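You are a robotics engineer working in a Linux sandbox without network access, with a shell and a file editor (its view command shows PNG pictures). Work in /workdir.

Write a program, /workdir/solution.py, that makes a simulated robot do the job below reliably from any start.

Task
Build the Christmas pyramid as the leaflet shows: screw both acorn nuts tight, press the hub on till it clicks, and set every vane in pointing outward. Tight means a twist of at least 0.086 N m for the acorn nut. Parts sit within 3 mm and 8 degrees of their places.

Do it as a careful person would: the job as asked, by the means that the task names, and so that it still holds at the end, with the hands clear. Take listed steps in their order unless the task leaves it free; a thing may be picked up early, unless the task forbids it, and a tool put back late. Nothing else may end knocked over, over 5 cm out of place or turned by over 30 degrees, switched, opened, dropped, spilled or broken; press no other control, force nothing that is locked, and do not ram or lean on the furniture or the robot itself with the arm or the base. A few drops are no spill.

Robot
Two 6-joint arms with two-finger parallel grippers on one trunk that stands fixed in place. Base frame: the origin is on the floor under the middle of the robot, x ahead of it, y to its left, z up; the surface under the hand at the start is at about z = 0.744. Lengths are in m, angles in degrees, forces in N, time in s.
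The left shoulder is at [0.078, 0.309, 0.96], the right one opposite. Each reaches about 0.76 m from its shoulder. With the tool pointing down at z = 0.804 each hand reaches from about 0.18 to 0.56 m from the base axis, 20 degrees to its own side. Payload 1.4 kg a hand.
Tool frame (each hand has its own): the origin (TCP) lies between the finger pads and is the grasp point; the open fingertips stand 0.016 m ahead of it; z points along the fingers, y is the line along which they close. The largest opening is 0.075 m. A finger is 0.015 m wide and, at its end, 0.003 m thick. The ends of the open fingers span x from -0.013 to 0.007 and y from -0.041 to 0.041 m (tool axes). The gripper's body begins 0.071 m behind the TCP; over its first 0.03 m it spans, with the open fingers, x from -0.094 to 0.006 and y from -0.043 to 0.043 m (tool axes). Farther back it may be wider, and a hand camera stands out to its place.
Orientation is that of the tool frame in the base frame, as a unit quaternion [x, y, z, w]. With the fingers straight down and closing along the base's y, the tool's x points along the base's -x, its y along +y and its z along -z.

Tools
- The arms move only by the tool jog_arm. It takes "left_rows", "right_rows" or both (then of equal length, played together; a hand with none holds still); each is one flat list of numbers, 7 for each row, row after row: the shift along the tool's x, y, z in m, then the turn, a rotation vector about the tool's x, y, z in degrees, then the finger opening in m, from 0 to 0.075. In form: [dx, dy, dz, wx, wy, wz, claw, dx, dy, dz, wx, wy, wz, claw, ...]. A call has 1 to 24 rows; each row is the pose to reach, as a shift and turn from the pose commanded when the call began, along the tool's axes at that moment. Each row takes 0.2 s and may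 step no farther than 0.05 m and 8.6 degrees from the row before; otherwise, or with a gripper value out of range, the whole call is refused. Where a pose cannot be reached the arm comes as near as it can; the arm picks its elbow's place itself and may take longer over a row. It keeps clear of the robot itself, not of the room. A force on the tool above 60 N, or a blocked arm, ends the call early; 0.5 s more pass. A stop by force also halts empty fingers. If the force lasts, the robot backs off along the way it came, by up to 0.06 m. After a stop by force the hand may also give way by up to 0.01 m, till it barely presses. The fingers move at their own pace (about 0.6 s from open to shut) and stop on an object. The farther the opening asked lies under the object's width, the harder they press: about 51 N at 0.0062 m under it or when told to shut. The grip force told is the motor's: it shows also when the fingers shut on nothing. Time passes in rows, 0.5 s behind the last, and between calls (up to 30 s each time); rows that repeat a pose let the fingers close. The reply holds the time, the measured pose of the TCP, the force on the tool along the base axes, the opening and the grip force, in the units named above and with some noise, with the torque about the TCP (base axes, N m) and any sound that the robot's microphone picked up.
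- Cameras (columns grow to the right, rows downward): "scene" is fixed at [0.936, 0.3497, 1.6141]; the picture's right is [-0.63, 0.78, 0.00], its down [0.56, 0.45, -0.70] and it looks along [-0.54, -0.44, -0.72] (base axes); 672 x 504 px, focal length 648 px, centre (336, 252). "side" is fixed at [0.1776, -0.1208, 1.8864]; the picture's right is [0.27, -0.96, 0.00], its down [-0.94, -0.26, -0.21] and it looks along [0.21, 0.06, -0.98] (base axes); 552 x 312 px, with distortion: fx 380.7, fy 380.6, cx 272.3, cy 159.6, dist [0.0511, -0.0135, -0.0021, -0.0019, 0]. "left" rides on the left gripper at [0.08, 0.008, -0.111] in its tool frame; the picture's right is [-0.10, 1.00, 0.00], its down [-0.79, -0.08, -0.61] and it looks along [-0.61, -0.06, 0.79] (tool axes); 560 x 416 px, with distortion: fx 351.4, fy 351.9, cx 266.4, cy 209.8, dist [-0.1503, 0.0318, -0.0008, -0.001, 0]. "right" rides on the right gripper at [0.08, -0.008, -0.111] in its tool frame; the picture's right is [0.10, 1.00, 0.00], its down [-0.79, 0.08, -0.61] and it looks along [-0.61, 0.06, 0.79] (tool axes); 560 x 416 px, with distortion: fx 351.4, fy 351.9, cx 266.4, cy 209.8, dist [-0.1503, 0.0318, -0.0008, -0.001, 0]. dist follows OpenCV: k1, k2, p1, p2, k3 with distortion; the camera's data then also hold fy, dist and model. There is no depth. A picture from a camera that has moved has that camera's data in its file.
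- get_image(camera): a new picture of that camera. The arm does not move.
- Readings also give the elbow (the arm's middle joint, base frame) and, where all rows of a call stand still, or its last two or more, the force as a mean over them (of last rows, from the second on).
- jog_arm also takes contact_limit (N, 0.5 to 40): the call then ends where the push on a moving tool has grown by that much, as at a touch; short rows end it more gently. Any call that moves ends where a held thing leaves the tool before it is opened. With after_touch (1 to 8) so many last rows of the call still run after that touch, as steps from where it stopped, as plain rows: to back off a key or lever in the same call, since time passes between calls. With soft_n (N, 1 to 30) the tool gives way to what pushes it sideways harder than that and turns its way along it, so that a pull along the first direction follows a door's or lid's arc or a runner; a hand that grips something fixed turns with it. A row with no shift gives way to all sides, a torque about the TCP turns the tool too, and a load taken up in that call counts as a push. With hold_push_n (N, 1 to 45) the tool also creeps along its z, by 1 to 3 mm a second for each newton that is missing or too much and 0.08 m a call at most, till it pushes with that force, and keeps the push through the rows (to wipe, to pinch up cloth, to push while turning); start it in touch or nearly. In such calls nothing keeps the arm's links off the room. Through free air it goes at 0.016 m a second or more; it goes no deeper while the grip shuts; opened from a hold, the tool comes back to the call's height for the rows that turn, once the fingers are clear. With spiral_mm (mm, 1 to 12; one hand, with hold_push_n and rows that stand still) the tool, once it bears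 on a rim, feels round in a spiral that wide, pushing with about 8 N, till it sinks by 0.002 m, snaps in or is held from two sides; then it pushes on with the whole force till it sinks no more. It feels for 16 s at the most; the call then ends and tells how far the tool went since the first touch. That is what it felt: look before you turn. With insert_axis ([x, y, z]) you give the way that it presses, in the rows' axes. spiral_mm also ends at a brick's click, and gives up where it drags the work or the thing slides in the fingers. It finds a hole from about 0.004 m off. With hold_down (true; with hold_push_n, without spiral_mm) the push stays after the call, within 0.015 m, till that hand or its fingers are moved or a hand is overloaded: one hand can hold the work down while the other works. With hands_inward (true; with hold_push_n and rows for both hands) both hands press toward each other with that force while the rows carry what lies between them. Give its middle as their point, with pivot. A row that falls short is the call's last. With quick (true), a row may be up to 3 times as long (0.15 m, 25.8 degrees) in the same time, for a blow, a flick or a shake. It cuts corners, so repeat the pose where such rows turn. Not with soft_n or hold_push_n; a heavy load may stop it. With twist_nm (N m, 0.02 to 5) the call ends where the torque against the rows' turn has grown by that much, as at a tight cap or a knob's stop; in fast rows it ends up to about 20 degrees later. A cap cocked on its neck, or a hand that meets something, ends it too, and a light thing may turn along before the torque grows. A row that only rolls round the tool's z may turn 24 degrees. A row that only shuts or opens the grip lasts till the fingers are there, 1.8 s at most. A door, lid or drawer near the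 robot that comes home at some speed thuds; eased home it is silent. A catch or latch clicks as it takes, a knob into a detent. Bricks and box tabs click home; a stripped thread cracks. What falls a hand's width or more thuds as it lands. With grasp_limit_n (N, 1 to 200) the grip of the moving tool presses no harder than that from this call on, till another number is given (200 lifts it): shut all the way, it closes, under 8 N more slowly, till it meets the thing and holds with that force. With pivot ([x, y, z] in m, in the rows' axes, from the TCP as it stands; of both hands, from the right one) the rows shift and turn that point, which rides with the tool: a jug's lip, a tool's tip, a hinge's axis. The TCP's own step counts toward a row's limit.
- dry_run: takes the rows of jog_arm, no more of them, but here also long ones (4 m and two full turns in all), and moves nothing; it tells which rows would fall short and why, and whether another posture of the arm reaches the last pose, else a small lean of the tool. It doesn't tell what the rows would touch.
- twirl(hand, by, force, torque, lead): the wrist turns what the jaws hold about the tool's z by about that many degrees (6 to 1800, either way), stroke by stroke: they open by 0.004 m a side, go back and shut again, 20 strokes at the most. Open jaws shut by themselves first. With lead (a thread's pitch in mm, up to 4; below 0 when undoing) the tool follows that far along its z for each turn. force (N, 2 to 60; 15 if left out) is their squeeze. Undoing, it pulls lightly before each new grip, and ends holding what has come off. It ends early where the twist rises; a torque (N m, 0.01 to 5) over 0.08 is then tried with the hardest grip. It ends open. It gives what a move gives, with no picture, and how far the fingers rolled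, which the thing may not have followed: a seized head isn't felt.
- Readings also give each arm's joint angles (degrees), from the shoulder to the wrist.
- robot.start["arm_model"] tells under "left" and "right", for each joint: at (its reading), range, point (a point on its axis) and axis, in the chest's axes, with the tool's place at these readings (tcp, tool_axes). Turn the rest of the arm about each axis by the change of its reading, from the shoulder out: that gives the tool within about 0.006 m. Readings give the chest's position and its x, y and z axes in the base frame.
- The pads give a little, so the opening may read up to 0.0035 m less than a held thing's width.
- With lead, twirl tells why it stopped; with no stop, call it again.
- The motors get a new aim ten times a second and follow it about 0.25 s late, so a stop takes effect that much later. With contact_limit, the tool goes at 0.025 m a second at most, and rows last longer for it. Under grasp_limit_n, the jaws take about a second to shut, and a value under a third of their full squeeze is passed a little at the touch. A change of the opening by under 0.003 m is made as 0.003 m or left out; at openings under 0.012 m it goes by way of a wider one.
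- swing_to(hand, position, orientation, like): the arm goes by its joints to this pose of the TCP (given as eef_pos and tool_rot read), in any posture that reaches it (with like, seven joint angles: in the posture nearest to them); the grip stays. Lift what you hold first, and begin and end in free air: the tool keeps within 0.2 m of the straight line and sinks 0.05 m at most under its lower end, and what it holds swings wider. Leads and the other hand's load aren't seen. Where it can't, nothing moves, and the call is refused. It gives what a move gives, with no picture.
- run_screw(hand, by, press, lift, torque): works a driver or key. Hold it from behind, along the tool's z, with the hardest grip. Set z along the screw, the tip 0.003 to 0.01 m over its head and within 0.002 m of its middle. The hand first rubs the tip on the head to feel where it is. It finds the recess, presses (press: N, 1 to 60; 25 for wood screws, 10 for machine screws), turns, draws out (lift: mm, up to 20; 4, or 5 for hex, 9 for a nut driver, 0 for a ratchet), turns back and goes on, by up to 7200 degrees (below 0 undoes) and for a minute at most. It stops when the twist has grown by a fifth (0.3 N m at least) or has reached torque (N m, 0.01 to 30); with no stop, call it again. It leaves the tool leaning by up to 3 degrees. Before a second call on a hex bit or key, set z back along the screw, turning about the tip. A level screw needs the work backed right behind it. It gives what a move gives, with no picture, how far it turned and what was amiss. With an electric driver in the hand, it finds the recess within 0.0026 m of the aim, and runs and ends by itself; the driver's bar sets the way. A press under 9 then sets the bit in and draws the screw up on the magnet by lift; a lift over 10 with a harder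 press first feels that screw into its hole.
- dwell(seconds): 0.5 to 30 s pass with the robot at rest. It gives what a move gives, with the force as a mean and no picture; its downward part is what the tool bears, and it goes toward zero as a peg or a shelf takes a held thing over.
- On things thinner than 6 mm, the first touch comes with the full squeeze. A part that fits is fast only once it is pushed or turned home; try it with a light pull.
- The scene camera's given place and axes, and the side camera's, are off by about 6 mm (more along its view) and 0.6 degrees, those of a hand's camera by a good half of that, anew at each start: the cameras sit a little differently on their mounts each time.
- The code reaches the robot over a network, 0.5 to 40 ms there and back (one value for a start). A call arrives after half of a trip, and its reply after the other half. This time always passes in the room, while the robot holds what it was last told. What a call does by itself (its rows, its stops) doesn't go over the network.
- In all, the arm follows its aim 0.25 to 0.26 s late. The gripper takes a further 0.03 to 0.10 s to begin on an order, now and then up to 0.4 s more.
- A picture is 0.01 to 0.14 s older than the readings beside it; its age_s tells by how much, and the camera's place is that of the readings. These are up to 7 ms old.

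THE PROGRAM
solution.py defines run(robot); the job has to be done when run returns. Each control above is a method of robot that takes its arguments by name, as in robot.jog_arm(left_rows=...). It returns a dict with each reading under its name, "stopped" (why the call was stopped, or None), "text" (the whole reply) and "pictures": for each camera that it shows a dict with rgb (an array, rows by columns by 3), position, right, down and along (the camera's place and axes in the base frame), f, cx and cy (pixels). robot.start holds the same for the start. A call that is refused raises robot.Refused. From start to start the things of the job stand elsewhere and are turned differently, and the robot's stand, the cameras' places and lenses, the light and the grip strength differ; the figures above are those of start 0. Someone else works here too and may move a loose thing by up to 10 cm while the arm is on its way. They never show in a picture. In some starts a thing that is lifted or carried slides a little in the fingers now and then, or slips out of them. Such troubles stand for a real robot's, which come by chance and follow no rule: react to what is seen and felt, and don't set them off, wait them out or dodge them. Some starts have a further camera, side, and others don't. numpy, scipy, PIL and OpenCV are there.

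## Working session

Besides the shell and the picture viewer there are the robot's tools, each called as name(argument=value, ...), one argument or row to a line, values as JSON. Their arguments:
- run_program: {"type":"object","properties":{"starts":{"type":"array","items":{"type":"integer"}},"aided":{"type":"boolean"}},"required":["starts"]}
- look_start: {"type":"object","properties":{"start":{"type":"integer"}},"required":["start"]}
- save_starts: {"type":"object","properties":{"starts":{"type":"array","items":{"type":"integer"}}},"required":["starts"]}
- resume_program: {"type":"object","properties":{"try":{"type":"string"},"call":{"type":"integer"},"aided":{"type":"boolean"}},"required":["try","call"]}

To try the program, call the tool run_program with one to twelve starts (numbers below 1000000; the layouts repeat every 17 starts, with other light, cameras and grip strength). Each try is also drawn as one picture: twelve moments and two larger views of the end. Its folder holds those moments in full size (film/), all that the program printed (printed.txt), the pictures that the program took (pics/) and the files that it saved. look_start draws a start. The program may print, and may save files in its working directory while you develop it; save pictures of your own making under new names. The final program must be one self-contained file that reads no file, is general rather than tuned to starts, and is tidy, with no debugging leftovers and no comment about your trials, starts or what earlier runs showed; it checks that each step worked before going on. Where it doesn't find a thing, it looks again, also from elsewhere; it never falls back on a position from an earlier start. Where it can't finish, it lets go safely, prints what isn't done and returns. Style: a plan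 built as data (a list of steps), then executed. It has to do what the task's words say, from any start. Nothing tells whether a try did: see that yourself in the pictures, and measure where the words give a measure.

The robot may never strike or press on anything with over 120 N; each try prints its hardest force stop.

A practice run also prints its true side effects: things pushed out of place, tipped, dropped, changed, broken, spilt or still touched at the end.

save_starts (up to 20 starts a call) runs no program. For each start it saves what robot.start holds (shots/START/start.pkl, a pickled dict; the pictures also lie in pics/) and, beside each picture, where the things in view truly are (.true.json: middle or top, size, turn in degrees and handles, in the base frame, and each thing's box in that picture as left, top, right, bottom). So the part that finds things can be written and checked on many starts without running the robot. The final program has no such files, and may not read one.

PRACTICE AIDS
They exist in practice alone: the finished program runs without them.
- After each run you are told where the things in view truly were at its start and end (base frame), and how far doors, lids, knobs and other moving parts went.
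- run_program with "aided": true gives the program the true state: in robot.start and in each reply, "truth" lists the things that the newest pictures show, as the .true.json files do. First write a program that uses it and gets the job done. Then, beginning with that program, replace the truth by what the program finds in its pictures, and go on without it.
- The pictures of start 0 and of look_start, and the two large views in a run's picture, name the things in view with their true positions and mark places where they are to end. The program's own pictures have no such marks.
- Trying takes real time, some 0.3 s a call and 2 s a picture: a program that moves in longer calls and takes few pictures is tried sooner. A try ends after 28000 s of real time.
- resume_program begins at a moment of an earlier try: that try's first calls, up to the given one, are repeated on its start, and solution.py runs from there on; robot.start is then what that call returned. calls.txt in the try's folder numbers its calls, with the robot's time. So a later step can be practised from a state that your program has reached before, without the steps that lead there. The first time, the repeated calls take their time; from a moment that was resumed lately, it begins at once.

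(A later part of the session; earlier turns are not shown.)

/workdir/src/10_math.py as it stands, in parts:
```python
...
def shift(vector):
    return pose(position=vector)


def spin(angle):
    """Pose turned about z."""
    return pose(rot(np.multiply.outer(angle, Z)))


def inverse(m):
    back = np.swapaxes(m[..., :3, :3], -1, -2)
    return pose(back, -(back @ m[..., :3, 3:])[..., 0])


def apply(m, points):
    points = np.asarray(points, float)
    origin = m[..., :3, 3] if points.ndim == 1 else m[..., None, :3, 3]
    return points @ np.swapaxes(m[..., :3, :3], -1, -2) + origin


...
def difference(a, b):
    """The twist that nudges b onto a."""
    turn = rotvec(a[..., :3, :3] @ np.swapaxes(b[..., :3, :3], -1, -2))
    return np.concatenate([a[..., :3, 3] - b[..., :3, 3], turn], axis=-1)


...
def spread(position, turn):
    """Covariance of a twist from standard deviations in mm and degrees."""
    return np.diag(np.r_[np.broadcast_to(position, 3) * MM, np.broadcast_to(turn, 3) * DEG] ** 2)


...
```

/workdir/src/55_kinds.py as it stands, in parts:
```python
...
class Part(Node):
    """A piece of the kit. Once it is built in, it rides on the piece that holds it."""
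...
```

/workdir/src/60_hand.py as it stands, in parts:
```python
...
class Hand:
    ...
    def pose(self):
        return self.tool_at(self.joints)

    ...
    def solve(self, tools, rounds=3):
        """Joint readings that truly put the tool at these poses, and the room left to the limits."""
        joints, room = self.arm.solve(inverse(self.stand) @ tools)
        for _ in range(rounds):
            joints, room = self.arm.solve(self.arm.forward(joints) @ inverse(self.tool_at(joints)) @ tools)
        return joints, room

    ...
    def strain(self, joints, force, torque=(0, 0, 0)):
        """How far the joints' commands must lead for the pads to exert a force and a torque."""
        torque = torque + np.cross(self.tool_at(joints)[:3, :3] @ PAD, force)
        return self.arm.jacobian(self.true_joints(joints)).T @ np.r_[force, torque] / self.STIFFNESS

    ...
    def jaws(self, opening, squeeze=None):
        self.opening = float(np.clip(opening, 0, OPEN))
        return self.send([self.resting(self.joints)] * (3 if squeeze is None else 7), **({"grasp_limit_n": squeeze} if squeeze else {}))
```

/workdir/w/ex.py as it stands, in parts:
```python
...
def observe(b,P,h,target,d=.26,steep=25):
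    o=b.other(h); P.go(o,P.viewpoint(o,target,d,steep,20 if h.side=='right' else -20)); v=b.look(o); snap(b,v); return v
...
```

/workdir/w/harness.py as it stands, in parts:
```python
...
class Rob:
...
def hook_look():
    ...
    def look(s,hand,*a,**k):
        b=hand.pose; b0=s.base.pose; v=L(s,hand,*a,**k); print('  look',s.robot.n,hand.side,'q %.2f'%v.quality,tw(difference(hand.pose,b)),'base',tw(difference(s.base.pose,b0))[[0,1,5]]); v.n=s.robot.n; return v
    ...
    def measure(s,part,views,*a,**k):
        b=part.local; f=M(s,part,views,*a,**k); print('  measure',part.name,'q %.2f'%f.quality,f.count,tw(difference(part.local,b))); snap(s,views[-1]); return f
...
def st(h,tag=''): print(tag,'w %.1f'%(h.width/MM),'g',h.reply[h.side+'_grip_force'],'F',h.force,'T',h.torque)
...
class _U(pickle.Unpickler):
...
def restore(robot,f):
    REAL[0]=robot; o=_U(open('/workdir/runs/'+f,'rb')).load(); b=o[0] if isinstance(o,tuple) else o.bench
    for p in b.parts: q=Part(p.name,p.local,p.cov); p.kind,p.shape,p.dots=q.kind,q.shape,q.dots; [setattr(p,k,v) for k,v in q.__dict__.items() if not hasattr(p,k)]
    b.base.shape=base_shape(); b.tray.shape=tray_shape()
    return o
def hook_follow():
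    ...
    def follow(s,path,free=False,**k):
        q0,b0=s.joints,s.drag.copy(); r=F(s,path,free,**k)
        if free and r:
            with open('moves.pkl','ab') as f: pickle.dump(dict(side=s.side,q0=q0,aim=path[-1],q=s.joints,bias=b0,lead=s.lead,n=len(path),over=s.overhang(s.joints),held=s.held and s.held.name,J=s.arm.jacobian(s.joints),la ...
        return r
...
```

```bash
cd /workdir && cat $(ls -d runs/* | tail -1)/log.txt | cut -c1-170
```

```text
== beam (0, 0, 6) 14 3.100478199032472
  look 178 right q 0.76 [ 1.13 -1.07 -2.96 -0.12 -0.22 -0.04] base [0.97 0.09 0.02]
  measure beam q 0.89 227 [-0.77 -1.38 -0.25 -0.13 -0.01 -0.12]
picked w 24.6 g 32.5 F [ 0.1 -0.8 -1.3] T [ 0.    0.02 -0.02]
  look 184 right q 0.80 [ 1.51 -0.28  2.5   0.01  0.01  0.1 ] base [-0.79 -0.03  0.21]
  measure beam q 0.79 238 [-0.14 -0.13 -0.12 -0.54  0.4   0.28]
poised 5 [-0.29 -0.42 50.97 -0.06  0.11 -0.01]
z 44 [-0.38 -0.6  44.41 -0.09  0.14 -0.01] w 24.6 g 32.0 F [0.1 0.4 0.5] T [-0.03  0.02  0.03]
z 22 [ 0.53 -0.27 23.48 -0.11  0.07 -0.09] w 24.6 g 32.2 F [-0.2 -0.2  0.6] T [-0.01 -0.02 -0.02]
z 15 [ 0.37  0.05 16.26 -0.01 -0.04 -0.04] w 24.6 g 32.2 F [-0.3  0.3 -0.9] T [-0.02 -0.01 -0.03]
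z -2 [-0.04 -0.49  1.39  0.06 -0.12 -0.04] w 24.6 g 32.2 F [0.7 0.5 4. ] T [-0.14  0.02  0.  ]
pressed [-0.46 -0.89  1.3  -0.02 -0.04 -0.04] w 24.6 g 31.7 F [-0.7 -0.6  2.1] T [0.06 0.07 0.02]
  look 197 right q 0.81 [-0.61 -0.17 -0.75 -0.07 -0.02  0.14] base [-0.13  0.14  0.01]
  measure beam q 0.87 214 [-0.02  1.21 -1.79  0.62  0.42  0.41]
final [-0.49  0.32 -0.49] [ 0.39 -0.6  57.29]
CHECKPOINT 197
== nut (0, 0, 10) -14 1.4318350957016799
  look 202 left q 0.79 [0.64 0.09 0.62 0.06 0.04 0.12] base [-0.1  -0.03  0.  ]
  measure nut q 0.81 63 [ 0.28  0.02 -0.03 -0.03 -0.02  0.  ]
picked w 21.8 g 16.2 F [-0.5  0.2 -0.8] T [ 0.05 -0.05  0.02]
  look 209 left q 0.78 [-0.24 -0.52 -0.21  0.09  0.2  -0.08] base [-0.53 -0.01  0.09]
  measure nut q 0.85 34 [-0.5   0.03 -0.26 -0.27 -0.23 -0.03]
poised 1 [ 0.18 -0.41  5.78  0.15  0.17 -0.08]
z 0 [ 0.26 -0.72  2.83 -0.01  0.04 -0.07] w 21.8 g 16.2 F [ 0.  -0.5  0.7] T [0.04 0.   0.04]
z -2 [ 0.06 -0.12  0.3   0.01  0.08 -0.05] w 21.8 g 16.0 F [ 0.2 -0.5  1.2] T [ 0.05  0.04 -0.01]
pressed [-0.14 -0.04  0.32  0.03  0.11 -0.05] w 21.8 g 16.1 F [-0.1 -0.4  2.4] T [ 0.    0.03 -0.01]
CHECKPOINT 213
  look 216 right q 0.79 [-1.81  3.12 -0.38 -0.07  0.05 -0.32] base [ 0.66 -0.43 -0.06]
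  measure nut q 0.79 24 [-0.43 -0.37 -1.48 -0.01 -0.   -0.  ]
[ -0.26  75.01 146.64] [23.92 27.96 89.24 62.54 74.11 93.39]
Traceback (most recent call last):
  File "solution.py", line 16, in run
    path,room=h.solve(np.array([turn(t,t/a*-.001) for t in np.linspace(0,a,9)[1:]])); assert room.min()>0
                                                                                             ^^^^^^^^^^^^
AssertionError
```

```bash
cd /workdir && cat > solution.py <<'E'
import sys; sys.path.insert(0,'/workdir/w')
from ex import *
def run(robot):
    sys.stdout=open('log.txt','w',buffering=1); hook_look(); hook_follow()
    b,P,H=A=restore(robot,'022_start22/ck_213.pkl'); L,R=b.hands; h=L; part=h.held
    try:
        b.measure(part,[observe(b,P,h,part.position,.2,15)],spread(1.5,1)); rel=lambda:apply(inverse(b.base.pose),part.position)/MM
        ax=shift(part.position); T=h.pose; a=0; z=0
        turn=lambda t,dz:ax@spin(t*DEG)@inverse(ax)@shift(dz*Z)@T
        def sweep(a0,a1,z,f=0):
            path,room=h.solve(np.array([turn(t,z) for t in np.linspace(a0,a1,int(abs(a1-a0)/7.5)+2)[1:]])); assert room.min()>0
            h.follow([q+h.strain(q,-f*Z) for q in list(path)+[path[-1]]])
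        for k in range(18):
            sweep(a,-20,z,2); z=h.pose[2,3]-T[2,3]; e=tw(difference(h.pose,turn(-20,z))); st(h,f'stroke {k} z {z/MM:.2f} {e}')
            h.jaws(.032); sweep(-20,100,z); a=100
            if k%3==2:
                n=Part('nut',ax,None); b.parts.remove(part); b.measure(n,[b.look(R)],spread((1,1,4),1)); b.parts.append(part)
            h.jaws(0,20)
    except Exception: traceback.print_exc(file=sys.stdout)
E
```

```text
(no output)
```

resume_program(
  try="022_start22",
  call=213,
)

```text
start 22: the program ran to its end; ended at 454 s after 5 calls; force stops 0; side effects: none; picture: runs/023_start22/film.png
truly, at the start (base frame, m): carousel with spindle middle [0.452, 0.184, 0.825], turned -60.0 degrees; turned angel middle [0.424, 0.4, 0.759], turned 21.0 degrees; turned spruce middle [0.412, 0.326, 0.771], turned 71.0 degrees; turned pillar middle [0.472, 0.284, 0.82], turned -90.0 degrees; turned pillar middle [0.471, 0.344, 0.82], turned -90.0 degrees; cross beam middle [0.224, -0.016, 0.76], turned -90.0 degrees; pyramid vane middle [0.435, -0.196, 0.772], turned 0.0 degrees; pyramid vane middle [0.435, -0.276, 0.772], turned 0.0 degrees; pyramid vane middle [0.435, -0.356, 0.772], turned 0.0 degrees; pyramid vane middle [0.285, -0.196, 0.772], turned 0.0 degrees; pyramid vane middle [0.285, -0.276, 0.772], turned 0.0 degrees; pyramid vane middle [0.285, -0.356, 0.772], turned 0.0 degrees; wax tea light middle [0.247, 0.134, 0.755], turned -90.0 degrees; wax tea light middle [0.19, 0.215, 0.75], turned 166.0 degrees; wax tea light middle [0.247, 0.274, 0.755], turned -90.0 degrees; wax tea light middle [0.264, 0.347, 0.755], turned -18.0 degrees
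truly, at the end (base frame, m): carousel with spindle middle [0.385, -0.017, 0.846], turned 108.0 degrees; turned angel middle [0.414, -0.008, 0.795], turned 7.0 degrees; turned spruce middle [0.355, -0.027, 0.795], turned -170.0 degrees; turned pillar middle [0.386, -0.091, 0.824], turned -90.0 degrees; turned pillar middle [0.384, 0.057, 0.824], turned -93.0 degrees; cross beam middle [0.385, -0.017, 0.882], turned -89.0 degrees; pyramid vane middle [0.435, -0.196, 0.772], turned 0.0 degrees; pyramid vane middle [0.435, -0.276, 0.772], turned 0.0 degrees; pyramid vane middle [0.435, -0.356, 0.772], turned 0.0 degrees; pyramid vane middle [0.285, -0.196, 0.772], turned 0.0 degrees; pyramid vane middle [0.285, -0.276, 0.772], turned 0.0 degrees; pyramid vane middle [0.285, -0.356, 0.772], turned 0.0 degrees; wax tea light middle [0.319, 0.033, 0.767], turned -154.0 degrees; wax tea light middle [0.189, 0.215, 0.75], turned 166.0 degrees; wax tea light middle [0.451, -0.068, 0.767], turned -14.0 degrees; wax tea light middle [0.264, 0.347, 0.755], turned -18.0 degrees
```

```bash
cd /workdir && cat $(ls -d runs/* | tail -1)/log.txt | cut -c1-170; tail -2 runs/022_start22/calls.txt
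```

```text
  look 216 right q 0.79 [-2.29  3.41 -0.18  0.01  0.08 -0.24] base [ 0.61 -0.39 -0.04]
  measure nut q 0.77 23 [ 0.17 -0.58 -1.34  0.02 -0.03  0.01]
stroke 0 z -0.18 [ 0.39  1.24  0.   -0.19  0.2   0.3 ] w 21.8 g 16.5 F [-1.7  1.   2.6] T [-0.02 -0.03  0.04]
Traceback (most recent call last):
  File "solution.py", line 15, in run
    h.jaws(.032); sweep(-20,100,z); a=100
                  ~~~~~^^^^^^^^^^^
  File "solution.py", line 11, in sweep
    path,room=h.solve(np.array([turn(t,z) for t in np.linspace(a0,a1,int(abs(a1-a0)/7.5)+2)[1:]])); assert room.min()>0
                                                                                                           ^^^^^^^^^^^^
AssertionError
215 453.2 s jog_arm
216 453.2 s get_image
```

```bash
cd /workdir && ls -la . src w runs | head -120 && wc -l src/*.py w/*.py && cat solution.py
```

```text
.:
total 36
drwxr-xr-x  8 agent agent 4096 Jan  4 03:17 .
drwxr-xr-x 22 root  root  4096 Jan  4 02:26 ..
drwxr-xr-x  2 agent agent 4096 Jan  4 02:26 pics
drwxr-xr-x 28 agent agent 4096 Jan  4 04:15 runs
drwxr-xr-x 35 agent agent 4096 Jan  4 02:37 shots
-rw-r--r--  1 agent agent 1166 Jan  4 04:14 solution.py
drwxr-xr-x  2 agent agent 4096 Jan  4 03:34 src
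drwxr-xr-x  3 agent agent 4096 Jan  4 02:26 start0
drwxr-xr-x  3 agent agent 4096 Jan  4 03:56 w

runs:
total 112
drwxr-xr-x 28 agent agent 4096 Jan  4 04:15 .
drwxr-xr-x  8 agent agent 4096 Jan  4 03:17 ..
drwxr-xr-x  3 agent agent 4096 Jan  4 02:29 002_start5
drwxr-xr-x  4 agent agent 4096 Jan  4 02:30 003_start0
drwxr-xr-x  4 agent agent 4096 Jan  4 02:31 004_start0
drwxr-xr-x  4 agent agent 4096 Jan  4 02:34 005_start5
drwxr-xr-x  4 agent agent 4096 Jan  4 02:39 007_start0
drwxr-xr-x  4 agent agent 4096 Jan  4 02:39 007_start22
drwxr-xr-x  4 agent agent 4096 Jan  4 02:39 007_start5
drwxr-xr-x  4 agent agent 4096 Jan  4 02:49 008_start22
drwxr-xr-x  4 agent agent 4096 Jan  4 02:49 008_start6
drwxr-xr-x  4 agent agent 4096 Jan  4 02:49 008_start9
drwxr-xr-x  4 agent agent 4096 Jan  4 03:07 009_start0
drwxr-xr-x  4 agent agent 4096 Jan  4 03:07 009_start22
drwxr-xr-x  4 agent agent 4096 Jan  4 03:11 010_start22
drwxr-xr-x  4 agent agent 4096 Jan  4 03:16 011_start6
drwxr-xr-x  4 agent agent 4096 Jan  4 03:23 012_start6
drwxr-xr-x  4 agent agent 4096 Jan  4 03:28 013_start6
drwxr-xr-x  4 agent agent 4096 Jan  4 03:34 014_start22
drwxr-xr-x  4 agent agent 4096 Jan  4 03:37 015_start22
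drwxr-xr-x  4 agent agent 4096 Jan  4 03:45 016_start22
drwxr-xr-x  3 agent agent 4096 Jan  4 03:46 017_start22
drwxr-xr-x  4 agent agent 4096 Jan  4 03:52 018_start22
drwxr-xr-x  4 agent agent 4096 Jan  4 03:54 019_start22
drwxr-xr-x  4 agent agent 4096 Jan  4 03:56 020_start22
drwxr-xr-x  4 agent agent 4096 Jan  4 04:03 021_start22
drwxr-xr-x  4 agent agent 4096 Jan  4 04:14 022_start22
drwxr-xr-x  4 agent agent 4096 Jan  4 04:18 023_start22

src:
total 92
drwxr-xr-x 2 agent agent  4096 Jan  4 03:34 .
drwxr-xr-x 8 agent agent  4096 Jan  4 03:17 ..
-rw-r--r-- 1 agent agent  2967 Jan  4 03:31 10_math.py
-rw-r--r-- 1 agent agent  9552 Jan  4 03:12 20_shapes.py
-rw-r--r-- 1 agent agent  4879 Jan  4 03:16 30_arm.py
-rw-r--r-- 1 agent agent 14392 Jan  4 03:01 40_vision.py
-rw-r--r-- 1 agent agent  4045 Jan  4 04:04 50_parts.py
-rw-r--r-- 1 agent agent  2360 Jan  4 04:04 55_kinds.py
-rw-r--r-- 1 agent agent 14713 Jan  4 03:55 60_hand.py
-rw-r--r-- 1 agent agent  4056 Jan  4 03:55 65_bench.py
-rw-r--r-- 1 agent agent  9350 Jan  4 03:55 70_plan.py
-rw-r--r-- 1 agent agent  3898 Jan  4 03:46 85_handle.py

w:
total 5316
drwxr-xr-x 3 agent agent    4096 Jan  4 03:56 .
drwxr-xr-x 8 agent agent    4096 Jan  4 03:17 ..
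drwxr-xr-x 2 agent agent    4096 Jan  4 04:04 __pycache__
-rw-r--r-- 1 agent agent 1343924 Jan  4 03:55 a.png
-rw-r--r-- 1 agent agent 2684426 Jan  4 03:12 b.png
-rw-r--r-- 1 agent agent  771506 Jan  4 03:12 c.png
-rw-r--r-- 1 agent agent  297859 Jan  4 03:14 cal.pkl
-rw-r--r-- 1 agent agent     386 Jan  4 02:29 cam0.py
-rw-r--r-- 1 agent agent  172712 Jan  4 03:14 cams.pkl
-rw-r--r-- 1 agent agent    7088 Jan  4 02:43 cams5.pkl
-rw-r--r-- 1 agent agent    3581 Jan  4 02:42 dev.py
-rw-r--r-- 1 agent agent    1280 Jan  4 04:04 ex.py
-rw-r--r-- 1 agent agent    2305 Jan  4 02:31 exp.py
-rw-r--r-- 1 agent agent    1320 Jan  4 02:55 g.py
-rw-r--r-- 1 agent agent    4288 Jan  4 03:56 harness.py
-rw-r--r-- 1 agent agent    2158 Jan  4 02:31 kin.py
-rw-r--r-- 1 agent agent     852 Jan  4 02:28 mont.py
-rw-r--r-- 1 agent agent     753 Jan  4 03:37 ov.py
-rw-r--r-- 1 agent agent    2717 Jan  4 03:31 par.json
-rw-r--r-- 1 agent agent    1034 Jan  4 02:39 plot.py
-rw-r--r-- 1 agent agent    5016 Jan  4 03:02 pm.py
-rw-r--r-- 1 agent agent     556 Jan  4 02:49 show.py
-rw-r--r-- 1 agent agent    1641 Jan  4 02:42 t1.py
-rw-r--r-- 1 agent agent    2107 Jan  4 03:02 t10.py
-rw-r--r-- 1 agent agent     530 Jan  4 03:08 t11.py
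-rw-r--r-- 1 agent agent     683 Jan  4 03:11 t12.py
-rw-r--r-- 1 agent agent    2126 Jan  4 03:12 t13.py
-rw-r--r-- 1 agent agent     857 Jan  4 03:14 t14.py
-rw-r--r-- 1 agent agent    1546 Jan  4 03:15 t15.py
-rw-r--r-- 1 agent agent    1255 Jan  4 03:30 t16.py
-rw-r--r-- 1 agent agent     544 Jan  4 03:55 t17.py
-rw-r--r-- 1 agent agent    2975 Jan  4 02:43 t2.py
-rw-r--r-- 1 agent agent    1444 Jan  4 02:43 t3.py
-rw-r--r-- 1 agent agent     764 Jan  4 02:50 t4.py
-rw-r--r-- 1 agent agent    1759 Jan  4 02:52 t5.py
-rw-r--r-- 1 agent agent     829 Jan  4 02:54 t6.py
-rw-r--r-- 1 agent agent    2935 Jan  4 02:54 t7.py
-rw-r--r-- 1 agent agent    1123 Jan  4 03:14 t8.py
-rw-r--r-- 1 agent agent     586 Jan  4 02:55 t9.py
-rw-r--r-- 1 agent agent     504 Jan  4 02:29 truth.py
-rw-r--r-- 1 agent agent     804 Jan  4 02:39 zoom.py
   106 src/10_math.py
   194 src/20_shapes.py
    84 src/30_arm.py
   276 src/40_vision.py
    84 src/50_parts.py
    36 src/55_kinds.py
   278 src/60_hand.py
    82 src/65_bench.py
   165 src/70_plan.py
    77 src/85_handle.py
     7 w/cam0.py
    61 w/dev.py
    16 w/ex.py
    33 w/exp.py
    24 w/g.py
    73 w/harness.py
    48 w/kin.py
    15 w/mont.py
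    11 w/ov.py
    15 w/plot.py
    64 w/pm.py
     8 w/show.py
    26 w/t1.py
    31 w/t10.py
     8 w/t11.py
    12 w/t12.py
    39 w/t13.py
    13 w/t14.py
    20 w/t15.py
    15 w/t16.py
    11 w/t17.py
    36 w/t2.py
    18 w/t3.py
    14 w/t4.py
    27 w/t5.py
    14 w/t6.py
    42 w/t7.py
    15 w/t8.py
     7 w/t9.py
    13 w/truth.py
    14 w/zoom.py
  2132 total
import sys; sys.path.insert(0,'/workdir/w')
from ex import *
def run(robot):
    sys.stdout=open('log.txt','w',buffering=1); hook_look(); hook_follow()
    b,P,H=A=restore(robot,'022_start22/ck_213.pkl'); L,R=b.hands; h=L; part=h.held
    try:
        b.measure(part,[observe(b,P,h,part.position,.2,15)],spread(1.5,1)); rel=lambda:apply(inverse(b.base.pose),part.position)/MM
        ax=shift(part.position); T=h.pose; a=0; z=0
        turn=lambda t,dz:ax@spin(t*DEG)@inverse(ax)@shift(dz*Z)@T
        def sweep(a0,a1,z,f=0):
            path,room=h.solve(np.array([turn(t,z) for t in np.linspace(a0,a1,int(abs(a1-a0)/7.5)+2)[1:]])); assert room.min()>0
            h.follow([q+h.strain(q,-f*Z) for q in list(path)+[path[-1]]])
        for k in range(18):
            sweep(a,-20,z,2); z=h.pose[2,3]-T[2,3]; e=tw(difference(h.pose,turn(-20,z))); st(h,f'stroke {k} z {z/MM:.2f} {e}')
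            h.jaws(.032); sweep(-20,100,z); a=100
            if k%3==2:
                n=Part('nut',ax,None); b.parts.remove(part); b.measure(n,[b.look(R)],spread((1,1,4),1)); b.parts.append(part)
            h.jaws(0,20)
    except Exception: traceback.print_exc(file=sys.stdout)
```

```bash
cd /workdir && cat src/10_math.py src/20_shapes.py src/30_arm.py
```

```text
import itertools
from collections import namedtuple

import cv2
import numpy as np
from scipy.linalg import block_diag
from scipy.sparse.csgraph import dijkstra
from scipy.spatial import ConvexHull
from scipy.spatial.transform import Rotation

MM = 0.001
DEG = np.pi / 180
HANDS = ("left", "right")
X, Y, Z = np.eye(3)


# ---------------------------------------------------------------------------
# Poses: 4 x 4 matrices. Most helpers also take stacks of them.
# ---------------------------------------------------------------------------

def norm(v):
    return np.sqrt(np.sum(np.square(v), axis=-1))


def unit(v):
    v = np.asarray(v, float)
    return v / np.maximum(norm(v), 1e-12)[..., None]


def rot(vector):
    """Rotation matrix of a rotation vector."""
    return Rotation.from_rotvec(np.asarray(vector, float)).as_matrix()


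def rotvec(matrix):
    return Rotation.from_matrix(matrix).as_rotvec()


def pose(rotation=np.eye(3), position=(0, 0, 0)):
    rotation, position = np.asarray(rotation), np.asarray(position)
    result = np.zeros(np.broadcast_shapes(rotation.shape[:-2], position.shape[:-1]) + (4, 4))
    result[..., :3, :3] = rotation
    result[..., :3, 3] = position
    result[..., 3, 3] = 1
    return result


def shift(vector):
    return pose(position=vector)


def spin(angle):
    """Pose turned about z."""
    return pose(rot(np.multiply.outer(angle, Z)))


def inverse(m):
    back = np.swapaxes(m[..., :3, :3], -1, -2)
    return pose(back, -(back @ m[..., :3, 3:])[..., 0])


def apply(m, points):
    points = np.asarray(points, float)
    origin = m[..., :3, 3] if points.ndim == 1 else m[..., None, :3, 3]
    return points @ np.swapaxes(m[..., :3, :3], -1, -2) + origin


def nudged(m, twist):
    """m shifted by twist[:3] and turned about its own origin by twist[3:]."""
    return pose(rot(twist[..., 3:]) @ m[..., :3, :3], m[..., :3, 3] + twist[..., :3])


def difference(a, b):
    """The twist that nudges b onto a."""
    turn = rotvec(a[..., :3, :3] @ np.swapaxes(b[..., :3, :3], -1, -2))
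    return np.concatenate([a[..., :3, 3] - b[..., :3, 3], turn], axis=-1)


def angle_between(a, b):
    return np.arccos(np.clip(np.sum(unit(a) * unit(b), axis=-1), -1, 1))


def heading(v):
    return np.arctan2(v[..., 1], v[..., 0])


def wrapped(angle, period=2 * np.pi):
    return (angle + period / 2) % period - period / 2


def tilt_onto(a, b):
    """The smallest rotation that takes direction a to direction b."""
    axis = np.cross(a, b)
    return rot((unit(axis) if norm(axis) > 1e-9 else X) * angle_between(a, b))


def spread(position, turn):
    """Covariance of a twist from standard deviations in mm and degrees."""
    return np.diag(np.r_[np.broadcast_to(position, 3) * MM, np.broadcast_to(turn, 3) * DEG] ** 2)


def lever(offset):
    """Carries a twist over to an origin that lies at offset from its own."""
    result = np.eye(6)
    result[:3, 3:] = np.cross(np.eye(3), offset).T
    return result


# ---------------------------------------------------------------------------
# Solids. Each tells which edges a camera sees on it, which sight lines it
# blocks and how far points are from it. They are given in millimetres.
# ---------------------------------------------------------------------------

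def points_along(starts, ends, step):
    """Evenly spaced points on segments, and the segment of each."""
    counts = np.maximum(np.round(norm(ends - starts) / step).astype(int), 1)
    index = np.repeat(np.arange(len(counts)), counts)
    fraction = (np.arange(len(index)) - (np.cumsum(counts) - counts)[index] + 0.5) / counts[index]
    return starts[index] + (ends - starts)[index] * fraction[:, None], index


class Turned:
    """A solid of revolution about an upright axis.

    The profile runs from bottom to top in (radius, height) pairs; a third entry
    marks a ring that shows as a line even where it is not on the outline.
    """

    def __init__(self, profile, at=(0, 0), paint=None):
        self.paint = paint
        self.at = np.r_[at, 0] * MM
        self.r, self.z = np.array([p[:2] for p in profile], float).T * MM
        self.ring = np.array([len(p) > 2 for p in profile])
        walls = unit(np.c_[np.diff(self.z), -np.diff(self.r)])
        self.normals = np.vstack([[0, -1], walls, [0, 1]])
        around = np.linspace(0, 2 * np.pi, 16, endpoint=False)
        self.corners = self.on_rings(np.repeat(np.arange(len(self.r)), 16), np.tile(around, len(self.r)))

    def on_rings(self, index, angle):
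        return self.at + np.c_[self.r[index] * np.cos(angle), self.r[index] * np.sin(angle), self.z[index]]

    def edges(self, eye, step):
        eye = eye - self.at
        reach, bearing = np.hypot(*eye[:2]), heading(eye)
        counts = np.where(self.r > 0.3 * MM, np.maximum(2 * np.pi * self.r / step, 8), 0).astype(int)
        index = np.repeat(np.arange(len(counts)), counts)
        angle = 2 * np.pi * (np.arange(len(index)) - (np.cumsum(counts) - counts)[index]) / counts[index]
        sight = np.c_[reach * np.cos(angle) - self.r[index], eye[2] - self.z[index]]
        below = np.sum(sight * self.normals[index], axis=1) > 0
        above = np.sum(sight * self.normals[index + 1], axis=1) > 0
        keep = (below != above) | (below & self.ring[index])
        angle = angle[keep] + bearing
        points = [self.on_rings(index[keep], angle)]
        tangents = [np.c_[-np.sin(angle), np.cos(angle), np.zeros(len(angle))]]
        out, up = self.normals[1:-1].T
        cosine = (out * self.r[:-1] - up * (eye[2] - self.z[:-1])) / np.maximum(out * reach, 1e-9)
        length = np.hypot(np.diff(self.r), np.diff(self.z))
        walls = np.flatnonzero((np.abs(cosine) < 1) & (length > 0.4 * step))
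        for side in (-1, 1):
            angle = bearing + side * np.arccos(cosine[walls])
            starts, ends = self.on_rings(walls, angle), self.on_rings(walls + 1, angle)
            line, index = points_along(starts, ends, step)
            points.append(line)
            tangents.append(unit(ends - starts)[index])
        return np.vstack(points), np.vstack(tangents)

    def blocks(self, eye, points, grow):
        eye, ray = eye - self.at, points - eye
        walls = np.flatnonzero(np.diff(self.z) > 1e-6)
        z0, z1 = self.z[walls], self.z[walls + 1]
        slope = (self.r[walls + 1] - self.r[walls]) / (z1 - z0)
        rise = np.where(np.abs(ray[:, 2:]) < 1e-9, 1e-9, ray[:, 2:])
        ta, tb = (z0 - eye[2]) / rise, (z1 - eye[2]) / rise
        t0 = np.maximum(np.minimum(ta, tb), 0)
        t1 = np.minimum(np.maximum(ta, tb), 1 - 0.5 * MM / norm(ray)[:, None])
        r0, dr = self.r[walls] + grow + slope * (eye[2] - z0), slope * rise
        a = np.sum(ray[:, :2] ** 2, axis=1)[:, None] - dr ** 2
        b = (ray[:, :2] @ eye[:2])[:, None] - r0 * dr
        c = eye[:2] @ eye[:2] - r0 ** 2
        nearest = np.clip(-b / np.maximum(a, 1e-12), t0, t1)
        inside = np.minimum.reduce([(a * t + 2 * b) * t + c for t in (t0, t1, nearest)]) < 0
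        return np.any(inside & (t0 < t1), axis=1)

    def distance(self, points):
        points = points - self.at
        height = points[:, 2]
        radial = norm(points[:, :2]) - np.interp(height, self.z, self.r)
        axial = np.maximum(self.z[0] - height, height - self.z[-1])
        direct = np.where((radial > 0) & (axial > 0), np.hypot(radial, axial), np.maximum(radial, axial))
        out = np.maximum(norm(points[:, :2])[:, None] - self.r, 0)
        return np.minimum(direct, np.hypot(out, height[:, None] - self.z).min(axis=1))


class Convex:
    """The convex hull of some corners."""

    def __init__(self, corners, paint=None, crease=50):
        self.paint = paint
        self.corners = np.asarray(corners, float) * MM
        hull = ConvexHull(self.corners)
        _, distinct = np.unique(np.round(hull.equations, 5) + 0.0, axis=0, return_index=True)
        self.planes = hull.equations[distinct]
        found = {}
        for face, neighbours in enumerate(hull.neighbors):
            for other in neighbours:
                pair = hull.equations[[face, other], :3]
                if pair[0] @ pair[1] < 0.9999:
                    found[tuple(np.intersect1d(hull.simplices[face], hull.simplices[other]))] = pair
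        self.ends = self.corners[np.array(sorted(found))]
        self.faces = np.array([found[key] for key in sorted(found)])
        self.sharp = angle_between(self.faces[:, 0], self.faces[:, 1]) > crease * DEG

    def edges(self, eye, step):
        facing = np.einsum("efk,ek->ef", self.faces, eye - self.ends[:, 0]) > 0
        ends = self.ends[(facing[:, 0] != facing[:, 1]) | (facing[:, 0] & self.sharp)]
        ends = ends[norm(ends[:, 1] - ends[:, 0]) > 0.7 * step]
        points, index = points_along(ends[:, 0], ends[:, 1], step)
        return points, unit(ends[:, 1] - ends[:, 0])[index]

    def blocks(self, eye, points, grow):
        ray = points - eye
        speed = ray @ self.planes[:, :3].T
        speed[np.abs(speed) < 1e-12] = 1e-12
        t = (grow - self.planes[:, :3] @ eye - self.planes[:, 3]) / speed
        enter = np.where(speed < 0, t, 0).max(axis=1)
        leave = np.minimum(np.where(speed > 0, t, 1).min(axis=1), 1 - 0.5 * MM / norm(ray))
        return np.maximum(enter, 0) < leave

    def distance(self, points):
        return (points @ self.planes[:, :3].T + self.planes[:, 3]).max(axis=1)


def box(xs, ys, zs, paint=None):
    return Convex(list(itertools.product(xs, ys, zs)), paint)


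class Rim:
    """The mouth of a hole in a face that looks up: round, or square with the given turn."""

    def __init__(self, centre, radius, square=None):
        self.centre, self.radius, self.square = np.asarray(centre, float) * MM, radius * MM, square

    def edges(self, eye, step):
        if eye[2] - self.centre[2] < 0.12 * norm(eye - self.centre):
            return np.zeros((0, 3)), np.zeros((0, 3))
        if self.square is None:
            angle = np.linspace(0, 2 * np.pi, max(int(2 * np.pi * self.radius / step), 10), endpoint=False)
            out = np.c_[np.cos(angle), np.sin(angle), np.zeros(len(angle))]
            return self.centre + self.radius * out, np.cross(Z, out)
        angle = self.square + np.pi / 4 + np.arange(5) * np.pi / 2
        corners = self.centre + np.sqrt(2) * self.radius * np.c_[np.cos(angle), np.sin(angle), np.zeros(5)]
        points, index = points_along(corners[:-1], corners[1:], step)
        return points, unit(np.diff(corners, axis=0))[index]


class Line:
    """An edge that runs through the given corners."""

    def __init__(self, corners):
        self.corners = np.asarray(corners, float) * MM

    def edges(self, eye, step):
        points, index = points_along(self.corners[:-1], self.corners[1:], step)
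        return points, unit(np.diff(self.corners, axis=0))[index]


class Shape:
    """Solids and rims that make one rigid thing. Hidden solids block and collide but give no edges."""

    def __init__(self, solids, rims=(), hidden=()):
        self.drawn = list(solids) + list(rims)
        self.solids = list(solids) + list(hidden)
        self.corners = np.vstack([solid.corners for solid in self.solids])
        self.bounds = [(solid.corners.min(axis=0), solid.corners.max(axis=0)) for solid in self.solids]
        self.centre = (self.corners.min(axis=0) + self.corners.max(axis=0)) / 2
        self.radius = norm(self.corners - self.centre).max()

    def edges(self, eye, step):
        points, tangents = zip(*(item.edges(eye, step) for item in self.drawn))
        return np.vstack(points), np.vstack(tangents)

    def blocks(self, eye, points, grow):
        blocked = np.zeros(len(points), bool)
        rays = unit(points - eye)
        for solid, (low, high) in zip(self.solids, self.bounds):
            middle = (low + high) / 2 - eye
            near = middle @ middle - (rays @ middle) ** 2 < (norm(high - low) / 2 + abs(grow)) ** 2
            near &= ~blocked
            if near.any():
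                blocked[near] = solid.blocks(eye, points[near], grow)
        return blocked

    def distance(self, points, limit):
        """Distance of points from the shape, exact only below limit."""
        result = np.full(len(points), limit)
        for solid, (low, high) in zip(self.solids, self.bounds):
            near = np.flatnonzero(np.all((points > low - limit) & (points < high + limit), axis=1))
            if len(near):
                result[near] = np.minimum(result[near], solid.distance(points[near]))
        return result


# ---------------------------------------------------------------------------
# The arm: a turning foot, three joints in one plane, and a two-joint wrist.
# ---------------------------------------------------------------------------

class Arm:
    """Forward and inverse kinematics from robot.start["arm_model"]."""

    def __init__(self, start, side):
        model, self.side = start["arm_model"][side], side
        chest = pose(np.array(start["chest axes"]).T, start["chest position"])
        self.moving = [k for k, (low, high) in enumerate(model["range"]) if high > low]
        self.at = np.radians(model["at"])[self.moving]
        self.limits = np.radians(model["range"])[self.moving]
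        self.points = apply(chest, np.array(model["point"])[self.moving])
        self.axes = unit(np.array(model["axis"])[self.moving] @ chest[:3, :3].T)
        self.crosses = [np.cross(np.eye(3), axis) for axis in self.axes]
        self.tool = chest @ pose(Rotation.from_matrix(np.array(model["tool_axes"]).T).as_matrix(), model["tcp"])
        self.foot = self.points[0]
        wrist = self.points[5] + self.axes[5] * (self.axes[5] @ (self.points[4] - self.points[5]))
        self.wrist = apply(inverse(self.tool), wrist)
        outward = np.cross(self.axes[1], Z)
        self.bearing = heading(outward)
        chain = np.vstack([self.points[1:4], wrist]) - self.foot
        flat = chain @ outward + 1j * chain[:, 2]
        self.shoulder, self.links = flat[0], np.diff(flat)

    def frames(self, joints):
        """How each link has moved from the model's posture."""
        moved, result = np.eye(4), []
        for k in range(6):
            angle, cross = (joints[..., k] - self.at[k])[..., None, None], self.crosses[k]
            turn = np.eye(3) + np.sin(angle) * cross + (1 - np.cos(angle)) * (cross @ cross)
            moved = moved @ pose(turn, self.points[k] - turn @ self.points[k])
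            result.append(moved)
        return result

    def forward(self, joints):
        return self.frames(joints)[-1] @ self.tool

    def skeleton(self, joints):
        """Foot, shoulder, elbow, the forearm's end and the wrist's centre."""
        frames = self.frames(joints)
        points = [apply(frames[k], self.points[k]) for k in range(4)]
        return np.stack(points + [apply(frames[5] @ self.tool, self.wrist)], axis=-2)

    def jacobian(self, joints):
        frames = self.frames(joints)
        axes = np.array([frame[:3, :3] @ axis for frame, axis in zip(frames, self.axes)])
        points = np.array([apply(frame, point) for frame, point in zip(frames, self.points)])
        return np.hstack([np.cross(axes, (frames[5] @ self.tool)[:3, 3] - points), axes]).T

    def solve(self, tools):
        """Joint angles for tool poses, and the angle left to the nearest limit (below 0: out of reach)."""
        wrist = apply(tools, self.wrist) - self.foot
        outward = unit(wrist * [1, 1, 0])
        across = np.cross(Z, outward)
        ahead = tools[..., :3, 2]
        last = np.sum(ahead * outward, axis=-1) + 1j * ahead[..., 2]
        last = last / np.maximum(np.abs(last), 1e-9) * abs(self.links[2])
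        span = np.sum(wrist * outward, axis=-1) + 1j * wrist[..., 2] - last - self.shoulder
        upper, fore = np.abs(self.links[:2])
        cosine = (np.abs(span) ** 2 - upper ** 2 - fore ** 2) / (2 * upper * fore)
        bend = np.exp(-1j * np.arccos(np.clip(cosine, -1, 1)))
        first = span / (upper + fore * bend)
        pitch = [-np.angle(now / then) for now, then in zip((first, first * bend, last), self.links)]
        sway = np.arcsin(np.clip(np.sum(ahead * across, axis=-1), -1, 1)) - np.arcsin(self.tool[:3, 2] @ self.axes[1])
        sway = sway * np.sign(np.cross(self.axes[4], self.tool[:3, 2]) @ self.axes[1])
        turn = wrapped(heading(outward) - self.bearing) * self.axes[0, 2]
        joints = self.at + np.stack([turn, pitch[0], pitch[1] - pitch[0], pitch[2] - pitch[1], sway, 0 * sway], axis=-1)
        rest = inverse(self.forward(joints)) @ tools
        roll = heading(rest[..., :3, 0]) * np.sign(self.axes[5] @ self.tool[:3, 2])
        joints[..., 5] = wrapped(joints[..., 5] + roll)
        room = np.minimum(joints - self.limits[:, 0], self.limits[:, 1] - joints).min(axis=-1)
        return joints, np.where(cosine > 1, np.minimum(room, 0) + 1 - cosine, room)

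    def read(self, reply):
        """Joint angles, from their own coarse readings and the finer reading of the tool's place."""
        joints = np.radians(reply[self.side + "_joint angles"])[self.moving]
        tool = pose(Rotation.from_quat(reply[self.side + "_tool_rot"]).as_matrix(), reply[self.side + "_eef_pos"])
        slope = self.jacobian(joints)
        mixed = slope @ slope.T + spread(0.08, 0.07) / (0.035 * DEG) ** 2
        return joints + slope.T @ np.linalg.solve(mixed, difference(tool, self.forward(joints)))
```

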